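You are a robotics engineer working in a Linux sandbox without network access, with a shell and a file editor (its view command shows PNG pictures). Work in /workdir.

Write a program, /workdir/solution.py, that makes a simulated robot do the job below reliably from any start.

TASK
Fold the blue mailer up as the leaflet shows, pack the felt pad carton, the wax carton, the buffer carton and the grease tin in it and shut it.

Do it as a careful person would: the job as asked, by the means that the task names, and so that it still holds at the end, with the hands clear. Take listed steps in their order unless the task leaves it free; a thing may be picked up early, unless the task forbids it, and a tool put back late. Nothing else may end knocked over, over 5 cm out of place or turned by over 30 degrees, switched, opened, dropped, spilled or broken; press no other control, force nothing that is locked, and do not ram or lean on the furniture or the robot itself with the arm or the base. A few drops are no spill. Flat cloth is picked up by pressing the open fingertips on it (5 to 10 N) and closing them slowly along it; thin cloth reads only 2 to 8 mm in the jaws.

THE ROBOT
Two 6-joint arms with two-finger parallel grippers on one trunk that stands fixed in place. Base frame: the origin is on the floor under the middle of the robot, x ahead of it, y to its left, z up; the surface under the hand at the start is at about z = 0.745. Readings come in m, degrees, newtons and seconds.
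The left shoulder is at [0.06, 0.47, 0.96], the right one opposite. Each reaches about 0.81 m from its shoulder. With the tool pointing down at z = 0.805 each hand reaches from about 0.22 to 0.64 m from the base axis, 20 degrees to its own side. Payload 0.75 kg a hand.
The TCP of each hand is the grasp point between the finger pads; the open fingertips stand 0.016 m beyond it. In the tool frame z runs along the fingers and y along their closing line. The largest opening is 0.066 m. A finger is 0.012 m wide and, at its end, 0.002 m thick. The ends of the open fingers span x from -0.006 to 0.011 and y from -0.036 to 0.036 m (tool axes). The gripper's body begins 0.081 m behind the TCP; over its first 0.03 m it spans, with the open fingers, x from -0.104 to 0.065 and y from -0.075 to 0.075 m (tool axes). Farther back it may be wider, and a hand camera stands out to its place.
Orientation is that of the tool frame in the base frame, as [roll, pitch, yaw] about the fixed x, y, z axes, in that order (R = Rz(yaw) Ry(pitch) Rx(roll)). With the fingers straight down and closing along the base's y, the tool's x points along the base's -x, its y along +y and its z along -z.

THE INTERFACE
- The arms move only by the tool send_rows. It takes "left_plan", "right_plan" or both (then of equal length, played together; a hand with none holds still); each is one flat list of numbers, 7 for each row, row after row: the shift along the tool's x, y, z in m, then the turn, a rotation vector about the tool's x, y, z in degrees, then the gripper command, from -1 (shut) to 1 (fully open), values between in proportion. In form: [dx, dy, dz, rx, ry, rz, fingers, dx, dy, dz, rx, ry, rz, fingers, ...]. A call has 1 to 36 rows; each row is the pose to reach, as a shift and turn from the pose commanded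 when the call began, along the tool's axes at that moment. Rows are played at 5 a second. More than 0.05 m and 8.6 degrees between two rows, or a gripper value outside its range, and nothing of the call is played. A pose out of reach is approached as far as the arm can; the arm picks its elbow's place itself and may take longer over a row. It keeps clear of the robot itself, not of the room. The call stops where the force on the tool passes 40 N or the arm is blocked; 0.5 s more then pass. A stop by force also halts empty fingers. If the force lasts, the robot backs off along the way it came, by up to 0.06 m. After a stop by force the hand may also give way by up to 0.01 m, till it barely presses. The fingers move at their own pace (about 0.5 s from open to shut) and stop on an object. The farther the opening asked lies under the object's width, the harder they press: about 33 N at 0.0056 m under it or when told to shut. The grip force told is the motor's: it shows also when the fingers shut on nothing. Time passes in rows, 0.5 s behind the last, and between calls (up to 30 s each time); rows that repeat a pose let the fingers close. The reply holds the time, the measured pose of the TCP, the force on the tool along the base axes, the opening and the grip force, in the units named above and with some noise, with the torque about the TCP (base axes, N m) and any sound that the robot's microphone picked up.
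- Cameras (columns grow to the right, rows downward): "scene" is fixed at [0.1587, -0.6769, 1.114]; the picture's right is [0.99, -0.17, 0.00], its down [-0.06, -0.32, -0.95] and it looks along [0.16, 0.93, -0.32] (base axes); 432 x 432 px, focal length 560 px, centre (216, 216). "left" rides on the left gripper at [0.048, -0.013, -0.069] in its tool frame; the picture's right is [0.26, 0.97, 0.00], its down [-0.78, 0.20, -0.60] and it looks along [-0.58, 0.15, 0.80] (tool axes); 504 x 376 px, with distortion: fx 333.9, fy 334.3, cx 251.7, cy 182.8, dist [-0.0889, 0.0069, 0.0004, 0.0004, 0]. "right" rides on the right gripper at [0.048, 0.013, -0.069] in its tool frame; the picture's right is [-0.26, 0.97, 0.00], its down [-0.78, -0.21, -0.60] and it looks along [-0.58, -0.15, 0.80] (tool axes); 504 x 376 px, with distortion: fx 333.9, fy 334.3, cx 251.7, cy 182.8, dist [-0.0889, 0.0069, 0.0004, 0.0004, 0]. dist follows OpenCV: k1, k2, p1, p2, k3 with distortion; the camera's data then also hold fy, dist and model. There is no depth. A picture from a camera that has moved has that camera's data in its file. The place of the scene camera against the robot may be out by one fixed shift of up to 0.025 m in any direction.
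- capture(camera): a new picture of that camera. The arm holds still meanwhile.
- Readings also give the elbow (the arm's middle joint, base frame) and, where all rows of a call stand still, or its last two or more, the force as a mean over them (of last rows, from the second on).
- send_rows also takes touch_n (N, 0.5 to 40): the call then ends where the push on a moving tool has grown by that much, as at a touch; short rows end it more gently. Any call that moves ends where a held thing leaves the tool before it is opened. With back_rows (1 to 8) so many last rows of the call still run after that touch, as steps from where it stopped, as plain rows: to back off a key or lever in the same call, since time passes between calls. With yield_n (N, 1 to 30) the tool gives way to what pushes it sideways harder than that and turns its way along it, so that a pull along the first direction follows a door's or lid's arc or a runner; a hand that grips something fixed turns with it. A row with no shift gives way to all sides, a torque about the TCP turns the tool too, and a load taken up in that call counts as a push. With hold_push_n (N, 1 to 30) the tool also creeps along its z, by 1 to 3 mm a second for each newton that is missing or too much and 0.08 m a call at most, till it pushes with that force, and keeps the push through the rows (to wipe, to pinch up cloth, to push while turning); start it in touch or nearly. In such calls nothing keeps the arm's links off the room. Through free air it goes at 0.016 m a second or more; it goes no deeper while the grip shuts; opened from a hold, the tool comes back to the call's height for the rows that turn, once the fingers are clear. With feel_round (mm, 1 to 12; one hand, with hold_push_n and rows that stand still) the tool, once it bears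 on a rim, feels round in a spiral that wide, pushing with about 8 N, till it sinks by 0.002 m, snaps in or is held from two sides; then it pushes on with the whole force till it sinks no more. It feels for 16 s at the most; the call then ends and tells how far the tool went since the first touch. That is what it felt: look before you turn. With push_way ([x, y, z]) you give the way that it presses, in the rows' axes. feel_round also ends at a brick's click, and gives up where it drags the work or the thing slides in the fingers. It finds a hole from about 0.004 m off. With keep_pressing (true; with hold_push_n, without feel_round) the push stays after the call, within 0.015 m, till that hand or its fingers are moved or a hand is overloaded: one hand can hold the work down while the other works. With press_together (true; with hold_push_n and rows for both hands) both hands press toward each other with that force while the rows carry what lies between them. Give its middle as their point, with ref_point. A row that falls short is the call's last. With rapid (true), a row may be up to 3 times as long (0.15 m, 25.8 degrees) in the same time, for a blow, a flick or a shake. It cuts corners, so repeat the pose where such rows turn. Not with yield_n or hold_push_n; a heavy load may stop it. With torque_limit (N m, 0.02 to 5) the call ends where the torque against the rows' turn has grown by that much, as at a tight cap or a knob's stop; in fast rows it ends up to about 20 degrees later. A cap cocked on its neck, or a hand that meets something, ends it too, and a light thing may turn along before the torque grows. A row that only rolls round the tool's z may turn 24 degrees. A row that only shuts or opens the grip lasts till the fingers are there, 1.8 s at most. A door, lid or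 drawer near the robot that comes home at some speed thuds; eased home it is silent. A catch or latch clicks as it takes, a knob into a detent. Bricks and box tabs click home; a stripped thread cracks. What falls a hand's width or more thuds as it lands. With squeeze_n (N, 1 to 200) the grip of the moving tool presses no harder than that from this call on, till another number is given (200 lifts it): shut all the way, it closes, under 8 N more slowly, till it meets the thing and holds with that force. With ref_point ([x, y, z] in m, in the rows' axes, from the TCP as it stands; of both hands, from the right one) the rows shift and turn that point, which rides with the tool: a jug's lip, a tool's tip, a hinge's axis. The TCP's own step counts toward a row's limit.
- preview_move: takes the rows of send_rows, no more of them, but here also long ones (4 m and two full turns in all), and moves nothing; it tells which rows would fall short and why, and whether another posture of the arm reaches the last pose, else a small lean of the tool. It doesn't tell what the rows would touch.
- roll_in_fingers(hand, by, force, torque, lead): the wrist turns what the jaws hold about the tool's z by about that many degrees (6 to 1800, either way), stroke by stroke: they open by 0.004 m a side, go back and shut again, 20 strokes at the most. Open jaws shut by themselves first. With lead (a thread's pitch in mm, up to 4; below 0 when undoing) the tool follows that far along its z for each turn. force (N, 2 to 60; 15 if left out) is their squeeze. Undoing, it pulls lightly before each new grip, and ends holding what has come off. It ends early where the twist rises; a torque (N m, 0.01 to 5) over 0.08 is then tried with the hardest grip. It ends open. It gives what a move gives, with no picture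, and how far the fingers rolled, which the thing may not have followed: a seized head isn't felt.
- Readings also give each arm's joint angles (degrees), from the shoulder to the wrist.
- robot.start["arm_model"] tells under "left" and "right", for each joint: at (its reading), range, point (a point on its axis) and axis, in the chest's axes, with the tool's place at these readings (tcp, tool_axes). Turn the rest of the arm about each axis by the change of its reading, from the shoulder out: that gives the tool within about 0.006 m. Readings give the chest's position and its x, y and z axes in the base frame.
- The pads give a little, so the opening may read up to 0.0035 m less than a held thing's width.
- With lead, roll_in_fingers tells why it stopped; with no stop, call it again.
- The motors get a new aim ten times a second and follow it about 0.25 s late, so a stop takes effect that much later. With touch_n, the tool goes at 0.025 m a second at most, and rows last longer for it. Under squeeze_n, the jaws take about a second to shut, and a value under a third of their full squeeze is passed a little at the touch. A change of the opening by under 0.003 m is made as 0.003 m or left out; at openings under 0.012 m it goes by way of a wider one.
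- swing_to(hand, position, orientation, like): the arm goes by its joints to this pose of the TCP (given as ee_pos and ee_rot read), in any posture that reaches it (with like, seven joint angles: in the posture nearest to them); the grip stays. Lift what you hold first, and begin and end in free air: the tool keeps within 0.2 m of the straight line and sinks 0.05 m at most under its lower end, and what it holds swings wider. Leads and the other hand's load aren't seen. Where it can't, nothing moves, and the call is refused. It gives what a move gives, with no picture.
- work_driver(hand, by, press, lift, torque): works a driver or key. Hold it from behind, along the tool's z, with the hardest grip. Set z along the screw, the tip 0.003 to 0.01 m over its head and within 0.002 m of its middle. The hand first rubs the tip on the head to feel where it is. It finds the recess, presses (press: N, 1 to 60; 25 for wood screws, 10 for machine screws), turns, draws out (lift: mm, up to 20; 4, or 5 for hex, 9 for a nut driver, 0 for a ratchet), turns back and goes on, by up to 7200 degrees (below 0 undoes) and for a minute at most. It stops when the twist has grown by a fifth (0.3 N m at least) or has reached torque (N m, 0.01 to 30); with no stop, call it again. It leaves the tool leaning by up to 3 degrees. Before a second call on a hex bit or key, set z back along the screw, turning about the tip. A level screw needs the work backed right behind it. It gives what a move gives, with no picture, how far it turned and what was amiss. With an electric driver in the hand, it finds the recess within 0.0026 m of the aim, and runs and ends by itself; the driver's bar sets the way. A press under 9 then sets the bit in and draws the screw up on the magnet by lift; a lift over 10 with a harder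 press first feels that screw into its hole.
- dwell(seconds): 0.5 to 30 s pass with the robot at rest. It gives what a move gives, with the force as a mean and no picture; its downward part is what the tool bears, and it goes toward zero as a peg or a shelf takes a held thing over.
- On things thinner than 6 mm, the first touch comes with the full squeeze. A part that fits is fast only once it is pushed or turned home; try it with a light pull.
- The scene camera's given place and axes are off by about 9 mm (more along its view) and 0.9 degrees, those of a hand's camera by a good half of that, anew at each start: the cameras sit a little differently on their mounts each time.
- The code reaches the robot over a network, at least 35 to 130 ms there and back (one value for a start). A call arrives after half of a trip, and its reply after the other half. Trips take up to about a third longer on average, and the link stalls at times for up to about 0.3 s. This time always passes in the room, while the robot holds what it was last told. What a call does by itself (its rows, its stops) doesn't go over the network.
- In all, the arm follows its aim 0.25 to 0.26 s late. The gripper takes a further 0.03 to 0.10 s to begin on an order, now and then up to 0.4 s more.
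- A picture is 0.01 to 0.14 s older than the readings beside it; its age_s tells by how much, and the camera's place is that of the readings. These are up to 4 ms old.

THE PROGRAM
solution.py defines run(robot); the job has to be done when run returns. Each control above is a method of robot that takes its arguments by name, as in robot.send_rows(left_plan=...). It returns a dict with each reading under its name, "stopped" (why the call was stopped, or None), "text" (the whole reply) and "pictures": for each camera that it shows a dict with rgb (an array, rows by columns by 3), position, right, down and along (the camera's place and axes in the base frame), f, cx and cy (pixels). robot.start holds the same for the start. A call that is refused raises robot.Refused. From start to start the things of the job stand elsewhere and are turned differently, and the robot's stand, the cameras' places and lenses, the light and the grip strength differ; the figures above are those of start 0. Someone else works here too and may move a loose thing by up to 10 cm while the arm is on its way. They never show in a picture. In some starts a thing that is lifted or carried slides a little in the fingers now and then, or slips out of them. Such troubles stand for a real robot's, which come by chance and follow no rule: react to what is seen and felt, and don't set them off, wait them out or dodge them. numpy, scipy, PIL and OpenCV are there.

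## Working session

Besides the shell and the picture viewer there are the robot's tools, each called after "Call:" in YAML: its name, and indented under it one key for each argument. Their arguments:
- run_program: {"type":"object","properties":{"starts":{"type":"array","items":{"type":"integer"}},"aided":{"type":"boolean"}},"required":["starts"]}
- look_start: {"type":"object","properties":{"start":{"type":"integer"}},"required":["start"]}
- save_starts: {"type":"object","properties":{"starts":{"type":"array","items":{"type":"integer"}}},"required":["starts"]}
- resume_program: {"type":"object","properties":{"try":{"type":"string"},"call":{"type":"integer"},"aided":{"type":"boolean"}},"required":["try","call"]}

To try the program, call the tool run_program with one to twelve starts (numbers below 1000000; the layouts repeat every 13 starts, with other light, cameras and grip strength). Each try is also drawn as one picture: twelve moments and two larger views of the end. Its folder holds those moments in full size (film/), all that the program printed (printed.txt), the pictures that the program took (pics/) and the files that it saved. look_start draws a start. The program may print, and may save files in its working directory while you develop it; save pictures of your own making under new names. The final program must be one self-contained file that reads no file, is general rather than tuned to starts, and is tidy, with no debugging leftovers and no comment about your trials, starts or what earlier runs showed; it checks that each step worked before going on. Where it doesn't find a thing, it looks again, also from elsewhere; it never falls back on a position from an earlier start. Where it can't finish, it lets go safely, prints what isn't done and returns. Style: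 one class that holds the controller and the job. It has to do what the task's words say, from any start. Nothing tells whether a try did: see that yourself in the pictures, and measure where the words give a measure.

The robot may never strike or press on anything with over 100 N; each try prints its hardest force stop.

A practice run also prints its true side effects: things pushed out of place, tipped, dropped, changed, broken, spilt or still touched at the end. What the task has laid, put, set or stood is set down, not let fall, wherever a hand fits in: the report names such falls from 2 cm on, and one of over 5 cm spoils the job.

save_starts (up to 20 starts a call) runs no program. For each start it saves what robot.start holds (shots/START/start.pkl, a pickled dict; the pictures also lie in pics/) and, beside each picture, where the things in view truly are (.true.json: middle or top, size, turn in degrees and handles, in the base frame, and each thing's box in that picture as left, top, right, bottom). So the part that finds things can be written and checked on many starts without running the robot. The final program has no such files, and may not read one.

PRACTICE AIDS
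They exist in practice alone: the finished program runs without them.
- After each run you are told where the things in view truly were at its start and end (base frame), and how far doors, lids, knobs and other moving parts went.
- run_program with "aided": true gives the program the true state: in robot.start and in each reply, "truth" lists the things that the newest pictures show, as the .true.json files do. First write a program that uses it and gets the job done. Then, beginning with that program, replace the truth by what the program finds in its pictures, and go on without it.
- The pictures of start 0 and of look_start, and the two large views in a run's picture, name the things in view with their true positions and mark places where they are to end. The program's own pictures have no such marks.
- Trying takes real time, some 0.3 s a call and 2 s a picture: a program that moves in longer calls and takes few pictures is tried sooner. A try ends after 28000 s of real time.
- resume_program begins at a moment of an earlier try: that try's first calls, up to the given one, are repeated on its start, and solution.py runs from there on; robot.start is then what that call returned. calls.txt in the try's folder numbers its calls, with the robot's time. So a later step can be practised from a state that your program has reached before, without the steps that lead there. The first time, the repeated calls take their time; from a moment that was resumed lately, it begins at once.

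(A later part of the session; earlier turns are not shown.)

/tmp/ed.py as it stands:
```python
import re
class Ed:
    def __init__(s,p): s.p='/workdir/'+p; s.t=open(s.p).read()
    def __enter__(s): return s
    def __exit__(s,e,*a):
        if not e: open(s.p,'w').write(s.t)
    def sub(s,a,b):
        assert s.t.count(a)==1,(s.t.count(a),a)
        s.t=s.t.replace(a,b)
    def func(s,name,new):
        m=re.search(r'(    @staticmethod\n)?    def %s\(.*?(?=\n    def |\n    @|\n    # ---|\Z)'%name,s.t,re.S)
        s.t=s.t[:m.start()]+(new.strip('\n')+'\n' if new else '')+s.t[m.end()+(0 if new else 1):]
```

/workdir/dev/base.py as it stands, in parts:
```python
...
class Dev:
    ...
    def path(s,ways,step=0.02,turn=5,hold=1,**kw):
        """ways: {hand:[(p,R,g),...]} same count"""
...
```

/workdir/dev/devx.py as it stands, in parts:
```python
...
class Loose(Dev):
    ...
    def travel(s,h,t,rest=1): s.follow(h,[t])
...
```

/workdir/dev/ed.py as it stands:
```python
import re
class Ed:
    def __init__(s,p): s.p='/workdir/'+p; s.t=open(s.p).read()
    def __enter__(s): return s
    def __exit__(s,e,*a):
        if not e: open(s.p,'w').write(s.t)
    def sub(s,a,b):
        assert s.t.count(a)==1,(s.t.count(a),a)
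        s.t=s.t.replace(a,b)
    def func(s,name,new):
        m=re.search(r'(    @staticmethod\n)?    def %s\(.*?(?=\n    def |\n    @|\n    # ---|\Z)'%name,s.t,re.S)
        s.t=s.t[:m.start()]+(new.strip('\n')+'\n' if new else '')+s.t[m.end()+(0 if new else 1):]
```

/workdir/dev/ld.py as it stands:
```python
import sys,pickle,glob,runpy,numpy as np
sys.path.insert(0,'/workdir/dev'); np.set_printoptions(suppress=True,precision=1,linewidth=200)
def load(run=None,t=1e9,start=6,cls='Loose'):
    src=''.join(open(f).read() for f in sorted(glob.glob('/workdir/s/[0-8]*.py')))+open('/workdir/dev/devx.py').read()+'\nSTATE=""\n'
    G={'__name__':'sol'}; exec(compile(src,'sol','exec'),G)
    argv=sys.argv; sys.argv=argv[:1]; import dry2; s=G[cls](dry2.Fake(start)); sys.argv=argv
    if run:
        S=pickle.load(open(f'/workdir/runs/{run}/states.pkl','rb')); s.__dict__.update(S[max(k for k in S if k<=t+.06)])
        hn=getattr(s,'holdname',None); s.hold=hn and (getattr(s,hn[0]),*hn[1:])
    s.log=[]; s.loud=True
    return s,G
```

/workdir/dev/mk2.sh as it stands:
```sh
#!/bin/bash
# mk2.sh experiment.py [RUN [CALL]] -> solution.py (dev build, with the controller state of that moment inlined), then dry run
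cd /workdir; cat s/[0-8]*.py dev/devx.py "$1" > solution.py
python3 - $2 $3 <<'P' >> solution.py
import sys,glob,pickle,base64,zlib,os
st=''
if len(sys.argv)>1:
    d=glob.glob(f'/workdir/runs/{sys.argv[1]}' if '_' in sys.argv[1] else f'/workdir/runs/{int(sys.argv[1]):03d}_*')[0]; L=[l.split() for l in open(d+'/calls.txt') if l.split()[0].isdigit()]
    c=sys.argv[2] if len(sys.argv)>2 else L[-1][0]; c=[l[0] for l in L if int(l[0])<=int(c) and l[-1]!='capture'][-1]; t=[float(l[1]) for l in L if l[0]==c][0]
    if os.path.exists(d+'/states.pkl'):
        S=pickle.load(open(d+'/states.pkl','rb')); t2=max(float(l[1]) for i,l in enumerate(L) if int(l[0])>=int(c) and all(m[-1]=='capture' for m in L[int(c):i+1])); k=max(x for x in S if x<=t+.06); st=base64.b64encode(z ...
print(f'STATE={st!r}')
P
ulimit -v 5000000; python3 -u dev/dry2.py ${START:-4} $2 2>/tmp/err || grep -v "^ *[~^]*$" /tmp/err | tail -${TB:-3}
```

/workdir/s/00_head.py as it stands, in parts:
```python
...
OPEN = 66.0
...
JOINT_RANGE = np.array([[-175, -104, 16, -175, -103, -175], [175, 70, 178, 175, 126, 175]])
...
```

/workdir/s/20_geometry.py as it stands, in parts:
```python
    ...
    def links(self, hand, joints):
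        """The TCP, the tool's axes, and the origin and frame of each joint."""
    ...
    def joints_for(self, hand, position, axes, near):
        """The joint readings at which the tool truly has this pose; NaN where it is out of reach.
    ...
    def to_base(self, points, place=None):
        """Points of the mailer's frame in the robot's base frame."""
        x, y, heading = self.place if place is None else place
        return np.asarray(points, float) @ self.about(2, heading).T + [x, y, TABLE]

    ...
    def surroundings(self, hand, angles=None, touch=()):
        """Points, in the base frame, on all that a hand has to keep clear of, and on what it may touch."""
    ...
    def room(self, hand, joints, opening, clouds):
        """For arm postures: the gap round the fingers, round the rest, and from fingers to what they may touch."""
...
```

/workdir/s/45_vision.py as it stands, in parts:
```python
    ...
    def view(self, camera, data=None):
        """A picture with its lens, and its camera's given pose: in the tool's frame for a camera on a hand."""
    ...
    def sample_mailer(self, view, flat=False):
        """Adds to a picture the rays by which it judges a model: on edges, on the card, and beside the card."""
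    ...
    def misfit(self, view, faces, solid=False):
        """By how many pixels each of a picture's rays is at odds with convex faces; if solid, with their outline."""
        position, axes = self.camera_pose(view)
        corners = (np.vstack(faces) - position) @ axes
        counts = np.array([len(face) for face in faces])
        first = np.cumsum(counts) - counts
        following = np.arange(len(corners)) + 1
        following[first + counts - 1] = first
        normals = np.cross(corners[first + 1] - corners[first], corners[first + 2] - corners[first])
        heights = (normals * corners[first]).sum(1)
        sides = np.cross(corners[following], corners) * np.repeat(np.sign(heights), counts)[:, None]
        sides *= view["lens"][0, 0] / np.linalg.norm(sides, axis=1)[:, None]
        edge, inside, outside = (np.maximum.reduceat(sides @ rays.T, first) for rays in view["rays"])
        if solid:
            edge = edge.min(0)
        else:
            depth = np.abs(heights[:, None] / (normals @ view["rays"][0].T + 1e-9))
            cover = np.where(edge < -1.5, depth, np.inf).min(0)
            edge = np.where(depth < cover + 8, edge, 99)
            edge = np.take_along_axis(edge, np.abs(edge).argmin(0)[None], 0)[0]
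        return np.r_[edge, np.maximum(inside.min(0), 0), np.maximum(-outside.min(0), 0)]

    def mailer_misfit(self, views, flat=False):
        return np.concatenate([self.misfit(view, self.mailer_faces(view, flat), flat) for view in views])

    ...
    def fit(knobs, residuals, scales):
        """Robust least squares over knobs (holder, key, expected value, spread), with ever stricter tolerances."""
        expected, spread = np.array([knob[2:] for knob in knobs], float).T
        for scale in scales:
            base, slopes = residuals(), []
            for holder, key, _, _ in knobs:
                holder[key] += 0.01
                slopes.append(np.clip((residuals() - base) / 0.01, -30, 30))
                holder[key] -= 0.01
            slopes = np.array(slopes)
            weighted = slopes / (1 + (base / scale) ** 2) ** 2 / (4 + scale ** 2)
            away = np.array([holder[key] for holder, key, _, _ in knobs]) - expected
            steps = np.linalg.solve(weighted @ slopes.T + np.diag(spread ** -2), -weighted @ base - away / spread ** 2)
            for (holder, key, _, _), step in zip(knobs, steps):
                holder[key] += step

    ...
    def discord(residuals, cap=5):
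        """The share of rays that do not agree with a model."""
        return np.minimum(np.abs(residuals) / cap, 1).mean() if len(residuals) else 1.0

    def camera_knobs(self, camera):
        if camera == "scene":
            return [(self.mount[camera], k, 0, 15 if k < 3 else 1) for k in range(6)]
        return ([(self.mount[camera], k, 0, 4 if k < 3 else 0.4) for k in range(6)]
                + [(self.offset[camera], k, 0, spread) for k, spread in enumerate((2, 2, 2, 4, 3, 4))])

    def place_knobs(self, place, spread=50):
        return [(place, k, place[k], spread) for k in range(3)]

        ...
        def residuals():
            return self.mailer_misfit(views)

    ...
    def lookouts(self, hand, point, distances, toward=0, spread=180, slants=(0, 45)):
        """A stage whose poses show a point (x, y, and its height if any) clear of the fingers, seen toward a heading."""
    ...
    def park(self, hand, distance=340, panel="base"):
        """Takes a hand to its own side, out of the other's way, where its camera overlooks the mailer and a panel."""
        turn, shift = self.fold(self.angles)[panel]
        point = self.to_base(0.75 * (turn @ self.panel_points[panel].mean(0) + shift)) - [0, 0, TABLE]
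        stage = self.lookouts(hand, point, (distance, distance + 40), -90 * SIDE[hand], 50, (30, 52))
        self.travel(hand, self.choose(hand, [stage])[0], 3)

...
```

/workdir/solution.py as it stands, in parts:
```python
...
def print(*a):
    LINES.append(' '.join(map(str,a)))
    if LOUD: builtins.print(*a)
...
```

```bash
cd /workdir && grep -v "^   at" runs/110_start8/trace.txt | head -32 | cut -c1-170; echo; tail -12 runs/110_start5/trace.txt | cut -c1-170
```

```text
== -1 blank laid out @0
@89 board [ 429. -312.   66.] end -487 boar[-10.  -4.] felt[-7. -5.] wax [-7. -5.] buff[-9. -6.] grea[-6. -6.]
@94 obs0 0.09 320,89,14 e-2,-3,-1
@106 obs1 0.11 331,163,12 e-1,-4,-1
@122 obs2 0.11 333,153,6 e-1,-3,-1
== 0 back wall up @239
@252 obs3 0.11 334,154,6 e0,-2,-1
@255.4 pinned r 3,-10,5 e 3,-5,-1 F -3,-3,17 w0.0  M334,156,7
@257 obs4 0.15 335,154,6 e1,-2,-1
@269.1 floor 3.1 l 91,124,9 e 1,0,2 F -4,9,-1 w65.9 
@270.7 pried l 92,113,41 e 2,0,1 F -1,2,-6 w65.9  M334,155,7 lbe=25
@275 obs5 0.07 335,150,6 e1,-5,-1 bw=-0 lbe=11 rbe=-0
back wall up: the left arm was stopped: stopped in row 2 (left hand): the force on the tool passed its limit at 40 N (the readings are from after the stop); the commanded
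   TROUBLE @290.0  M335,156,7 lbe=11
@302 obs6 0.13 336,146,7 e3,-10,0 bw=0? lbe=14(11) rbe=-2
@306 obs7 0.14 333,145,6 e0,-11,-1
@309.6 pinned r -2,18,5 e -2,-2,-1 F -5,-9,24 w0.0  M333,156,7
@312 obs8 0.17 330,148,7 e-3,-8,-0
back wall up: the left arm was stopped: stopped in row 5 (left hand): the force on the tool passed its limit at 42 N (the readings are from after the stop); the commanded
   TROUBLE @324.6 
@336 obs9 0.13 334,146,7 e3,-10,-0 bw=0? lbe=13? rbe=-2
@341 obs10 0.14 331,146,6 e0,-10,-1
@344.2 pinned r -2,17,6 e -2,-2,-1 F -2,-5,22 w0.0  M331,156,7
@347 obs11 0.16 328,148,6 e-3,-8,-1
back wall up: the left arm was stopped: stopped in row 2 (left hand): the force on the tool passed its limit at 40 N (the readings are from after the stop); the commanded
   TROUBLE @356.0 
@368 obs12 0.13 332,146,7 e3,-10,-0 bw=0 lbe=14? rbe=-3(0)
@372 obs13 0.15 329,146,6 e0,-10,-1
@375.6 pinned r -2,16,5 e -2,-4,-1 F -1,-2,20 w0.0  M329,156,7
@378 obs14 0.17 326,148,7 e-3,-8,-0
back wall up: the left arm was stopped: stopped in row 4 (left hand): the force on the tool passed its limit at 47 N (the readings are from after the stop); the commanded
   TROUBLE @390.6 

@1174 board [ 508. -217.   24.] end -362 boar[-3.  4.] felt[-2.  1.]
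@1181 obs46 0.11 353,38,13 e-4,1,1 lwt=39(80) liw=93(99) rwt=87(80) riw=94(99)
@1186 board [ 509. -223.   22.] end -362 boar[-2. -2.] felt[-2.  3.]
the right arm cannot reach there
@1209 board [ 508. -217.   24.] end -362 boar[-3.  4.] felt[-2.  2.]
@1216 obs47 0.10 353,38,13 e-4,1,1 lwt=39(80) liw=93(99) rwt=87(80) riw=94(99)
@1220 board [ 509. -223.   22.] end -362 boar[-2. -2.] felt[-2.  4.]
the right arm cannot reach there
@1243 board [ 507. -217.   22.] end -362 boar[-4.  4.] felt[-2.  1.]
@1249 obs48 0.10 353,38,13 e-4,1,1 lwt=39(80) liw=94(99) rwt=87(80) riw=93(99)
ERR no success in 4 tries
 M357,37,12
```

```bash
cd /workdir && for r in runs/110*; do echo $r $(stat -c %y $r/solution.py | cut -c12-19) $(stat -c %y $r/trace.txt | cut -c1-19) $(stat -c %z $r/film.png | cut -c12-19); done; ls -t dev | head -30 | tr '\n' ' '; python3 - <<'EOF'
import pickle,numpy as np
np.set_printoptions(suppress=True,precision=1,linewidth=200)
for st in (0,1,5,8):
    S=pickle.load(open(f'/workdir/runs/110_start{st}/states.pkl','rb')); s=S[max(S)]
    print(st,*[s['offset'][h] for h in s['offset']],*[s['mount'][h] for h in s['mount']])
EOF
```

```text
runs/110_start0 21:58:17 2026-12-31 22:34:52 22:36:05
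runs/110_start1 21:58:18 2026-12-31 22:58:22 22:59:16
runs/110_start5 21:58:18 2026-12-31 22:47:49 22:48:37
runs/110_start8 21:58:19 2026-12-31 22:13:34 22:13:52
0 [ 0.4 -0.   0.2  0.7 -1.9  2.9] [ 0.9  0.3 -0.2 -3.7  0.1  2.2] [ 1.6 -6.2  2.6 -0.8 -0.   0. ] [ 2.6  2.3 -3.5 -0.3  0.2  0.1] [13.3 18.  -9.8 -0.5  0.2  0.4]
1 [-0.2  0.1 -0.4  0.2  1.3 -1.5] [ 2.6  0.5 -0.3 -7.  -1.9  4.2] [ 5.1 -2.4 -3.5  0.4 -0.5 -0.3] [-0.3  1.7  2.3 -0.1  0.2  0. ] [-13.1 -13.5 -11.   -0.3  -0.6  -0.2]
5 [-0.6 -0.1  0.1  1.1  2.   1.8] [ 1.2 -0.   0.2 -2.5 -0.4 -6.4] [-5.   7.8  3.8  0.   0.  -0.2] [ 7.6  3.4 -9.9 -0.   0.2 -0.1] [ -2.5 -15.9  -7.6  -1.1  -0.6  -0.7]
8 [ 1.9 -0.2 -0.  -3.3 -0.5 -2.2] [-0.7  0.1  0.5 -0.5  2.7  0.4] [-4.5 -1.3 10.4 -0.2  0.1  0.2] [  7.3   2.1 -13.1   0.5   0.1  -0.2] [  5.4  -7.5 -21.8   0.2   1.2   0.9]
```

```bash
cd /workdir && grep -h "floor" runs/110_*/trace.txt | cut -d' ' -f3 | tr '\n' ' '; cat > dev/pv.py <<'EOF'
# per-view place errors: pv.py RUN "idxs"
import sys; sys.path.insert(0,'/workdir/dev')
from ld import *
import cv2
s,G=load(sys.argv[1]); O=pickle.load(open(f'/workdir/runs/{sys.argv[1]}/obs.pkl','rb'))
for i in eval(sys.argv[2]):
    o=O[i]; s.offset,s.mount=o['offset'],o['mount']; out=[]
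    if o['trueplace'] is None: continue
    for v in o['views']:
        v=s.sample_mailer({**v,'rgb':cv2.imdecode(v['rgb'],1).astype('f')}); s.place=o['trueplace'].copy(); s.angles={**o['out'],**o['true']}
        s.fit(s.place_knobs(s.place),lambda:s.mailer_misfit([v]),(20,12,8,5,3,2,1.5))
        out.append('%s %5.1f %5.1f %4.1f d%.2f'%(v['camera'][0],*(s.place-o['trueplace']),s.discord(s.mailer_misfit([v])))+('' if v['joints'] is None else ' q'+','.join('%.0f'%x for x in v['joints'])))
    print(i,' | '.join(out))
EOF
python3 dev/pv.py 110_start8 "[2,3,4,5,6,7,8,9]"
```

```text
1.4 1.4 1.6 2.8 2.9 1.0 1.8 3.1 2 s   0.3  -0.0  0.2 d0.12 | l   0.2  -0.1  0.5 d0.24 q17,30,73,19,93,-115 | r   0.3   0.2 -0.3 d0.19 q68,7,109,-36,25,-71
3 s   0.4   0.0  0.2 d0.14 | l   0.4   0.2 -0.2 d0.14 q17,-57,161,48,31,142
4 s   0.9   0.1  0.2 d0.14 | l   0.9  -0.2 -0.0 d0.19 q25,-51,162,51,21,141
5 s   0.5   0.2 -0.0 d0.14 | l   0.8  -0.0 -0.4 d0.22 q-13,20,100,46,96,11
6 s   0.3   0.1  0.1 d0.14 | l  -0.7 -12.4 -0.9 d0.15 q-35,-4,155,-113,-73,147 | r   1.0  -2.8 -1.7 d0.12 q73,29,76,-15,48,-11
7 s   0.3   0.3  0.1 d0.16 | l   3.1 -10.8  0.2 d0.18 q-35,-4,155,-113,-73,147
8 s   0.2   0.2  0.2 d0.18 | l  -0.1   0.0  0.8 d0.35 q-9,-3,153,-109,-67,139
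9 s   0.6  -0.0 -0.0 d0.13 | l  -0.3 -10.9 -0.9 d0.15 q-36,-5,156,-114,-73,148 | r   2.7  -0.0 -0.7 d0.16 q72,36,69,-15,49,-12
```

```bash
cd /workdir && cat > /tmp/p.py <<'EOF'
import sys; sys.path.insert(0,'/workdir/dev')
from ed import Ed
with Ed('s/45_vision.py') as e:
    e.sub("np.abs(edge).argmin(0)[None], 0)[0]","np.abs(edge).round(2).argmin(0)[None], 0)[0]")
EOF
python3 /tmp/p.py; python3 dev/pv.py 110_start8 "[2,3,5,6,8]"; python3 dev/pv.py 110_start0 "range(3,44,4)"; cat > dev/e63.py <<'EOF'
def exp(s):
    V=[]
    for hand,count in (('left',28),('right',20)):
        stage=s.lookouts(hand,s.to_base([20,-40*(hand=='right'),0])[:2],(200,280,350,430),slants=(0,55))
        for wrist in (1,-1):
            joints=s.joints_for(hand,stage['position'],stage['axes'],wrist)
            kept=np.flatnonzero(((joints>JOINT_RANGE[0]+15)&(joints<JOINT_RANGE[1]-15)).all(1)&(np.abs(joints[:,4])>20))
            kept=s.random.permutation(kept)[:600]; kept=kept[np.minimum(*s.room(hand,joints[kept],OPEN,s.surroundings(hand))[:2])>60]
            chosen=[joints[kept[0]]]
            for _ in range(count//2-1):
                chosen.append(joints[kept[np.linalg.norm((joints[kept,None]-chosen)*[2,2,2,1,1,.7],axis=-1).min(1).argmax()]])
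            while chosen:
                q=chosen.pop(np.argmin([np.abs(c-s.joints[hand]).max() for c in chosen]))
                try: s.travel(hand,(None,None,OPEN,None,q),3)
                except (RuntimeError,s.robot.Refused) as e: print('skip',q.round(),str(e)[:60]); continue
                v=s.view(hand); v['slack']=s.slack[hand].copy(); v['rgb']=v['rgb'].astype(np.float16); V.append(v)
        s.park(hand,400)
    V.append(s.view('scene')); print(len(V))
    if not s.fake: pickle.dump(V,open('views.pkl','wb'))
EOF
awk '$2>120 && $2<124{printf "%s:%s:%s ",$1,$2,substr($4,1,3)}' runs/110_start8/calls.txt
```

```text
2 s   0.4  -4.1 -0.1 d0.07 | l  -1.6  -2.1 -0.7 d0.17 q17,30,73,19,93,-115 | r   0.6   0.2 -0.6 d0.18 q68,7,109,-36,25,-71
3 s   0.5   0.1 -0.2 d0.13 | l   0.4   0.1 -0.0 d0.15 q17,-57,161,48,31,142
5 s   1.0  -0.0 -0.8 d0.11 | l   0.5  -0.2 -0.7 d0.20 q-13,20,100,46,96,11
6 s   0.6  -3.7 -0.7 d0.07 | l   0.5  -0.2  0.1 d0.33 q-35,-4,155,-113,-73,147 | r   2.2  -7.1 -0.8 d0.08 q73,29,76,-15,48,-11
8 s   0.6   0.1 -0.6 d0.14 | l   0.8  -0.2  0.7 d0.36 q-9,-3,153,-109,-67,139
3 s   0.3  -2.8 -0.0 d0.10 | l   0.4  -0.2 -0.1 d0.17 q89,-33,138,-33,79,-10
7 s   0.3   0.1  0.2 d0.12 | l   0.9   0.7 -0.1 d0.24 q-34,-13,146,-121,-60,-59 | r   0.9  -3.4 -0.1 d0.09 q71,22,86,18,20,89
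11 s   1.1  -0.9  0.2 d0.14 | l   1.3  -0.7 -0.0 d0.29 q22,9,98,9,72,-89
15 s   3.2  -1.7 -0.7 d0.11 | l   4.4  -0.8 -0.9 d0.12 q-8,-7,139,-109,-43,-49
19 s   2.9   0.2  0.2 d0.11 | l   2.9   0.0  0.0 d0.14 q-8,29,79,26,99,-88
23 s   2.4  -1.2 -0.2 d0.09 | r   1.9  -3.5 -0.3 d0.16 q30,49,52,66,57,123
27 s   0.6   0.3 -0.0 d0.09 | r   0.8   0.0  0.0 d0.21 q35,15,88,47,65,18
31 s   1.1   0.4 -0.1 d0.11 | l   2.0  -4.6 -0.2 d0.11 q18,-19,152,96,36,53 | r   0.3   0.5 -0.1 d0.11 q36,35,64,30,65,-138
35 s   3.2   0.0 -0.5 d0.09 | r   2.7  -2.9 -0.3 d0.31 q65,56,55,-18,61,61
39 s   1.4  -3.2 -0.7 d0.08 | l   0.2  -0.6  0.2 d0.22 q13,-12,136,56,42,120
43 s   2.1  -0.6  0.5 d0.08 | l   2.1  -4.6  0.0 d0.08 q3,-11,122,40,83,-11
63:120.3:sen 64:121.7:sen 65:121.8:cap 66:121.8:cap 67:121.9:cap 68:122.5:cap 
```

```bash
cd /workdir && cat > /tmp/p.py <<'EOF'
import sys; sys.path.insert(0,'/workdir/dev')
from ed import Ed
with Ed('s/45_vision.py') as e:
    e.sub('''            edge = np.where(depth < cover + 8, edge, 99)
            edge = np.take_along_axis(edge, np.abs(edge).round(2).argmin(0)[None], 0)[0]
''','''            edge = np.where(depth < cover + 8, np.abs(edge), 99).min(0)
''')
    e.sub("slopes.append(np.clip((residuals() - base) / 0.01, -30, 30))","slopes.append((residuals() - base) / 0.01)")
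    e.sub("slopes = np.array(slopes)\n","slopes = np.where(np.abs(slopes) < 30, slopes, 0)\n")
EOF
python3 /tmp/p.py; python3 dev/pv.py 110_start8 "[2,3,4,5,6,8]"; python3 dev/pv.py 110_start0 "range(3,44,4)"; START=8 dev/mk2.sh dev/e63.py 110_start8 64 | tail -1
```

```text
2 s  -1.0  -3.4 -0.8 d0.06 | l  -2.5  -3.6 -0.7 d0.16 q17,30,73,19,93,-115 | r  -0.3  -3.9 -0.9 d0.10 q68,7,109,-36,25,-71
3 s   0.7  -4.4 -0.7 d0.07 | l   0.4  -0.6 -0.6 d0.13 q17,-57,161,48,31,142
4 s   0.8  -4.7 -0.7 d0.07 | l   1.6  -0.4 -0.4 d0.18 q25,-51,162,51,21,141
5 s   1.4  -4.3 -0.9 d0.07 | l   0.6  -5.0 -0.7 d0.07 q-13,20,100,46,96,11
6 s   0.4  -4.2 -1.0 d0.06 | l  -0.7 -12.4 -0.9 d0.15 q-35,-4,155,-113,-73,147 | r   2.3  -7.3 -0.8 d0.08 q73,29,76,-15,48,-11
8 s   1.0  -5.4 -0.9 d0.09 | l  -3.7  -9.1 -0.9 d0.17 q-9,-3,153,-109,-67,139
3 s   2.0  -2.7 -0.5 d0.10 | l   1.7  -4.1 -0.2 d0.14 q89,-33,138,-33,79,-10
7 s   2.4  -2.4 -0.1 d0.08 | l   4.9  -1.6  0.3 d0.12 q-34,-13,146,-121,-60,-59 | r   2.4  -3.4 -0.0 d0.06 q71,22,86,18,20,89
11 s   2.9  -3.0 -0.8 d0.13 | l   2.9  -5.5 -0.7 d0.18 q22,9,98,9,72,-89
15 s   3.0  -1.9 -0.6 d0.10 | l   4.8   1.8 -1.0 d0.11 q-8,-7,139,-109,-43,-49
19 s   2.4  -2.5  0.1 d0.09 | l   3.5  -3.9  0.1 d0.10 q-8,29,79,26,99,-88
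23 s   2.5  -2.8 -0.2 d0.09 | r   2.0  -3.8 -0.3 d0.16 q30,49,52,66,57,123
27 s   2.3  -1.2  0.3 d0.06 | r   2.8  -4.4  0.2 d0.11 q35,15,88,47,65,18
31 s   2.3  -0.5 -0.3 d0.09 | l   2.4  -5.7 -0.3 d0.10 q18,-19,152,96,36,53 | r   0.3   0.2 -0.5 d0.11 q36,35,64,30,65,-138
35 s   3.8  -2.2 -0.3 d0.09 | r   4.0  -3.4 -1.1 d0.36 q65,56,55,-18,61,61
39 s   2.3  -2.4 -0.7 d0.08 | l   0.3  -5.8 -0.5 d0.16 q13,-12,136,56,42,120
43 s   2.0  -0.6  0.5 d0.08 | l   2.0  -4.6 -0.0 d0.08 q3,-11,122,40,83,-11
dry ok: robot 279 s, cpu 2.1 s, max rotvec step 8.1state at 121.7 for 110_start8 call 64 time 121.7
```

Call:
resume_program:
  try: "110_start8"
  call: 64
  aided: true

```text
start 8: the program ran to its end; ended at 417 s after 136 calls; force stops 0; side effects: none; picture: runs/111_start8/film.png
truly, at the start (base frame, m): blue mailer middle [0.322, 0.092, 0.746], turned -75.0 degrees; felt pad carton middle [0.477, -0.218, 0.763], turned -23.0 degrees; blue mailer inside top [0.326, 0.093, 0.748], turned -75.0 degrees; wax carton middle [0.45, -0.281, 0.763], turned -23.0 degrees; buffer carton middle [0.425, -0.341, 0.763], turned -23.0 degrees; grease tin middle [0.436, -0.422, 0.763], turned -23.0 degrees; spares board middle [0.439, -0.308, 0.749], turned -23.0 degrees; blue mailer front wall middle [0.231, 0.068, 0.746], turned to 0.0 degrees (shut 90.0, open 0.0); blue mailer right front ear middle [0.265, -0.055, 0.746], turned to -0.0 degrees (shut 90.0, open 0.0); blue mailer right outer wall middle [0.357, -0.04, 0.746], turned to 0.0 degrees (shut 90.0, open 0.0); blue mailer right inner wall middle [0.375, -0.108, 0.746], turned to 0.0 degrees (shut 90.0, open 0.0); blue mailer right wall top middle [0.366, -0.074, 0.746], turned to 0.0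 degrees (shut 90.0, open 0.0); blue mailer back wall middle [0.413, 0.116, 0.746], turned to -0.0 degrees (shut 90.0, open 0.0); blue mailer right back ear middle [0.444, -0.008, 0.746], turned to 0.0 degrees (shut 90.0, open 0.0); blue mailer left front ear middle [0.2, 0.191, 0.746], turned to -0.0 degrees (shut 90.0, open 0.0); blue mailer left outer wall middle [0.287, 0.223, 0.746], turned to 0.0 degrees (shut 90.0, open 0.0)
truly, at the end (base frame, m): blue mailer middle [0.334, 0.156, 0.747], turned -83.0 degrees; felt pad carton middle [0.477, -0.218, 0.763], turned -23.0 degrees; blue mailer inside top [0.338, 0.156, 0.748], turned -83.0 degrees; wax carton middle [0.45, -0.281, 0.763], turned -23.0 degrees; buffer carton middle [0.425, -0.341, 0.763], turned -23.0 degrees; grease tin middle [0.436, -0.422, 0.763], turned -23.0 degrees; blue mailer right inner wall middle [0.359, -0.05, 0.747], turned to -0.0 degrees (shut 90.0, open 0.0); blue mailer left inner wall middle [0.31, 0.362, 0.747], turned to 0.0 degrees (shut 90.0, open 0.0); blue mailer left wall top middle [0.314, 0.327, 0.747], turned to 0.0 degrees (shut 90.0, open 0.0); blue mailer left front ear middle [0.227, 0.272, 0.747], turned to 0.1 degrees (shut 90.0, open 0.0); blue mailer right wall top middle [0.355, -0.015, 0.747], turned to 0.0 degrees (shut 90.0, open 0.0); blue mailer left outer wall middle [0.318, 0.291, 0.747], turned to 0.0 degrees (shut 90.0, open 0.0); blue mailer right outer wall middle [0.35, 0.021, 0.747], turned to 0.0 degrees (shut 90.0, open 0.0); blue mailer right front ear middle [0.257, 0.018, 0.747], turned to 0.1 degrees (shut 90.0, open 0.0); blue mailer right back ear middle [0.441, 0.04, 0.747], turned to 0.0 degrees (shut 90.0, open 0.0); blue mailer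 left back ear middle [0.411, 0.293, 0.747], turned to 0.1 degrees (shut 90.0, open 0.0)
truly, parts that move: blue mailer front wall turns from 90 (shut) to 0 (open) degrees: 0 at the start, 0 to 0.1 on the way, 0.1 at the end; blue mailer right front ear turns from 90 (shut) to 0 (open) degrees: -0 at the start, -0 to 0.1 on the way, 0.1 at the end; blue mailer right outer wall turns from 90 (shut) to 0 (open) degrees: 0 at the start, 0 to 0 on the way, 0 at the end; blue mailer right inner wall turns from 90 (shut) to 0 (open) degrees: 0 at the start, 0 to 0 on the way, -0 at the end; blue mailer right wall top turns from 90 (shut) to 0 (open) degrees: 0 at the start, 0 to 0 on the way, 0 at the end; blue mailer back wall turns from 90 (shut) to 0 (open) degrees: -0 at the start, -0 to -0 on the way, -0 at the end; blue mailer right back ear turns from 90 (shut) to 0 (open) degrees: 0 at the start, 0 to 0 on the way, 0 at the end; blue mailer left front ear turns from 90 (shut) to 0 (open) degrees: -0 at the start, -0 to 0.1 on the way, 0.1 at the end
DONE @417
```

```bash
cd /workdir && cat > dev/e64.py <<'EOF'
import sys; sys.path.insert(0,'/workdir/dev')
from ld import *
np.set_printoptions(precision=2)
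run=sys.argv[1]; s,G=load(run); V=pickle.load(open(f'runs/{run}/views.pkl','rb'))
def weight(hand,joints):
    position,axes,origins,frames=s.links(hand,joints); sign=-G['SIDE'][hand]
    piv=[f[:,k]*t for f,k,t in zip(frames,(2,1,1,0,1,0),(sign,1,1,sign,1,sign))]
    M=((0.79,origins[1]+frames[1]@[20,0,230]),(0.32,origins[2]+frames[2]@[105,0,0]),(0.41,origins[2]+frames[2]@[250,0,0]),(0.115,origins[3]+frames[4]@[46,0,10]),(0.6,position+axes@[-25,0,-95]))
    return np.array([sum(np.cross(c-origins[j],[0,0,-9.81*m])@piv[j] for m,c in M[max(j-1,0):]) for j in range(6)])/1000
for v in V:
    v['rgb']=v['rgb'].astype('f'); s.sample_mailer(v,True); v['rays']=[r[:n] for r,n in zip(v['rays'],(250,60,60))]
    if v['joints'] is not None:
        q=v['q']=v['joints']; w=weight(v['camera'],q); v['F']={'grav':w,'sgn':np.tanh(w/.05),'dir':v['slack'],'gain':(q-[0,0,90,0,0,0])/90,'sin':np.sin(np.radians(q)),'cos':np.cos(np.radians(q))}
P0=s.place.copy(); O0={h:x.copy() for h,x in s.offset.items()}; M0={h:x.copy() for h,x in s.mount.items()}
for hand in ('left','right'):
  own=[v for v in V if v['camera']==hand]; neg=np.array([v['q'][4]<0 for v in own])
  for terms,use in eval(sys.argv[2]):
    s.place=P0.copy(); s.offset[hand][:]=O0[hand]; s.mount[hand][:]=M0[hand]; X={t:np.zeros(6) for t in terms}
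    def res(W):
        for v in W: v['joints']=v['q']+sum(X[t]*v['F'][t] for t in terms)
        return s.mailer_misfit(W,True)
    W=[v for v in own if use=='all' or v['q'][4]>0]
    s.fit(s.place_knobs(s.place,5)+s.camera_knobs(hand)+[(X[t],k,0,1) for t in terms for k in range(6)],lambda:res(W),(30,15,8,4,2,1.5,1,1))
    d=np.array([np.median(np.abs(res([v])[:len(v['rays'][0])])) for v in own])
    print(hand[0],terms,use,'px +%.2f/%.1f -%.2f/%.1f'%(d[~neg].mean(),d[~neg].max(),d[neg].mean(),d[neg].max()),'P',s.place.round(1),'off',s.offset[hand].round(1),'mnt',s.mount[hand][:3].round(1),*[X[t] for t in terms],flush=True)
EOF
python3 dev/e64.py 111_start8 "[((),'pos'),((),'all'),(('grav',),'all'),(('sgn',),'all'),(('dir',),'all'),(('gain',),'all'),(('sin','cos'),'all')]"
```

```text
l () pos px +0.58/0.9 -3.10/4.8 P [333.  152.6   6.3] off [ 1.8 -0.  -0.2 -3.2 -0.4 -2.2] mnt [-6.3  0.4  7.5]
l () all px +0.72/2.3 -0.81/2.8 P [333.4 153.8   6.2] off [ 1.8  0.6 -0.8 -3.2 -0.1 -2.4] mnt [-6.1  0.9  6.3]
l ('grav',) all px +0.55/1.2 -0.59/1.1 P [333.6 152.5   6.4] off [ 1.9  0.4 -0.5 -3.3 -0.1 -2.2] mnt [-6.   0.7  8.7] [ 0.   -0.06 -0.04  0.53  0.33  0.74]
l ('sgn',) all px +0.54/1.0 -0.57/1.3 P [332.6 153.4   6.3] off [ 1.9  0.1 -0.4 -3.2 -0.1 -2.1] mnt [-5.9  0.3  7.7] [ 0.    0.08 -0.11  0.15  0.1   0.14]
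l ('dir',) all px +0.65/1.7 -0.75/2.4 P [333.7 152.3   6.3] off [ 1.9  0.5 -0.8 -3.2 -0.1 -2.2] mnt [-6.1  1.1  7.6] [-0.   -0.06  0.02 -0.02 -0.04  0.05]
l ('gain',) all px +0.53/1.0 -0.54/0.9 P [333.4 151.6   6.2] off [ 2.   0.2 -0.3 -3.3 -0.1 -2.2] mnt [-6.1  0.4  8.4] [-0.19 -0.54 -0.34  0.01 -0.47  0.03]
l ('sin', 'cos') all px +0.44/0.6 -0.49/0.7 P [333.4 151.6   6.2] off [ 2.1 -0.2 -0.4 -3.2 -0.1 -2.2] mnt [-6.1  0.3  8.3] [-0.2  -0.3   0.08 -0.02 -0.42  0.1 ] [-0.01  0.35  0.15  0.01  0.02  0.02]
r () pos px +0.36/0.5 -0.47/0.9 P [332.7 154.4   6.2] off [-0.5  0.1  0.3 -0.5  2.7  0.4] mnt [  6.7   1.5 -11.8]
r () all px +0.38/0.5 -0.41/0.7 P [330.7 155.4   6.4] off [-0.4  0.1  0.3 -0.5  2.7  0.4] mnt [  7.3   1.5 -11.4]
r ('grav',) all px +0.43/0.6 -0.55/0.9 P [332.  156.4   6.3] off [-0.4  0.5  0.  -0.5  2.7  0.3] mnt [  7.2   1.6 -10.9] [ 0.   -0.04  0.02 -0.11 -0.11 -0.78]
r ('sgn',) all px +0.39/0.5 -0.40/0.8 P [331.3 155.1   6.3] off [-0.4  0.1  0.3 -0.5  2.7  0.4] mnt [  7.5   1.5 -11.4] [ 0.    0.02  0.06 -0.01  0.   -0.04]
r ('dir',) all px +0.36/0.5 -0.39/0.7 P [331.7 154.8   6.2] off [-0.5  0.1  0.4 -0.5  2.7  0.4] mnt [  7.4   1.6 -11.5] [ 0.01  0.03  0.01 -0.03  0.    0.02]
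r ('gain',) all px +0.38/0.5 -0.39/0.7 P [331.3 154.5   6.3] off [-0.5  0.   0.4 -0.5  2.7  0.4] mnt [  7.4   1.5 -11.7] [ 0.06  0.07 -0.01 -0.02  0.02  0.02]
r ('sin', 'cos') all px +0.36/0.5 -0.38/0.6 P [330.6 154.7   6.3] off [-0.4 -0.5  0.5 -0.5  2.6  0.4] mnt [  7.3   1.5 -11.5] [ 0.01  0.29 -0.1  -0.01  0.03  0.07] [-0.07  0.47 -0.02  0.03  0.02 -0.05]
```

```bash
cd /workdir && cat > dev/e65.py <<'EOF'
import sys; src=open('/workdir/dev/e64.py').read().split('P0=s.place')[0]; exec(src)
hand=sys.argv[2]; own=[v for v in V if v['camera']==hand]; neg=np.array([v['q'][4]<0 for v in own])
X={t:np.zeros(6) for t in ('grav','sgn','dir','gain','sin','cos','geo','len')}; SH=G['SHOULDER'][hand].copy(); base=s.pose_of
def pose_of(h,j):
    p,R,o,f=s.links(h,j+s.offset[h]); L=X['len']*5
    p=p+f[1]@[L[0],0,L[1]]+f[2]@[L[2],L[3],0]+f[3]@[0,L[4],L[5]]
    T=G['Rotation'].from_rotvec(X['geo'][3:],degrees=True).as_matrix(); return SH+T@(p-SH)+5*X['geo'][:3],T@R
s.pose_of=pose_of
def res(W=own):
    for v in W: v['joints']=v['q']+sum(X[t]*v['F'][t] for t in v['F'])
    return s.mailer_misfit(W,True)
K=s.place_knobs(s.place,5)+s.camera_knobs(hand); C=[(X[t],k,0,1) for t in X for k in range(6)]; names=[f'{t}{k+1}' for t in X for k in range(6)]
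s.fit(K,res,(30,15,8,4,2,1.5,1,1))
for it in range(4):
    r=res(); J=[]
    for h,k,_,_ in K+C: h[k]+=.01; J.append((res()-r)/.01); h[k]-=.01
    J=np.where(np.abs(J)<60,J,0); w=1/(1+(r/2)**2); J=J*w; r=r*w; n=len(K)
    def left(i): A=J[list(range(n))+[n+i]]; x=np.linalg.solve(A@A.T+np.diag([k[3]**-2 for k in K]+[1.]),-A@r); return ((r+x@A)**2).sum()
    sc=np.array([left(i) for i in range(len(C))]); o=sc.argsort()[:5]; print('%.0f'%(r**2).sum(),*['%s %.0f'%(names[i],sc[i]) for i in o])
    K=K+[C[o[0]]]; s.fit(K,res,(4,2,1.5,1,1)); d=np.array([np.median(np.abs(res([v])[:len(v['rays'][0])])) for v in own])
    print('  px +%.2f/%.1f -%.2f/%.1f'%(d[~neg].mean(),d[~neg].max(),d[neg].mean(),d[neg].max()),[round(k[0][k[1]],2) for k in K[15:]],s.offset[hand].round(1),s.mount[hand][:3].round(1),s.place.round(1))
EOF
python3 dev/e65.py 111_start8 left | sed 's/np.float64//g'; python3 dev/e65.py 111_start8 right | head -2| sed 's/np.float64//g'
```

```text
2551 geo5 1496 geo3 1732 len3 1965 sin5 2067 grav4 2076
  px +0.40/0.6 -0.45/0.9 [(0.74)] [ 1.2 -0.1 -0.5 -3.3 -0.1 -2.8] [-5.7  0.5  6.7] [334.4 156.4   6.3]
1589 geo4 1222 grav4 1493 len3 1494 sgn4 1495 geo3 1503
  px +0.33/0.4 -0.38/0.9 [(0.58), (0.29)] [ 1.6 -0.3 -0.4 -3.3 -0.1 -2.6] [-5.4  0.2  6.5] [332.6 155.9   6.1]
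1247 sgn2 1171 cos2 1205 dir3 1219 gain2 1231 grav5 1231
  px +0.34/0.4 -0.35/0.5 [(0.58), (0.3), (0.13)] [ 1.9 -0.5 -0.4 -3.3 -0.1 -2.7] [-5.3  0.2  6.5] [331.2 154.8   5.8]
1175 dir6 1159 dir3 1159 len6 1162 sgn6 1165 gain5 1165
  px +0.33/0.4 -0.34/0.5 [(0.58), (0.3), (0.13), (0.03)] [ 1.9 -0.5 -0.4 -3.3 -0.1 -2.7] [-5.4  0.2  6.4] [331.  154.6   5.8]
1110 geo5 977 dir4 1070 geo3 1083 gain4 1085 dir2 1086
  px +0.37/0.6 -0.37/0.7 [(-0.32)] [-0.3  0.3  0.3 -0.4  2.7  0.6] [  7.4   1.6 -11.5] [330.4 155.8   6.3]
```

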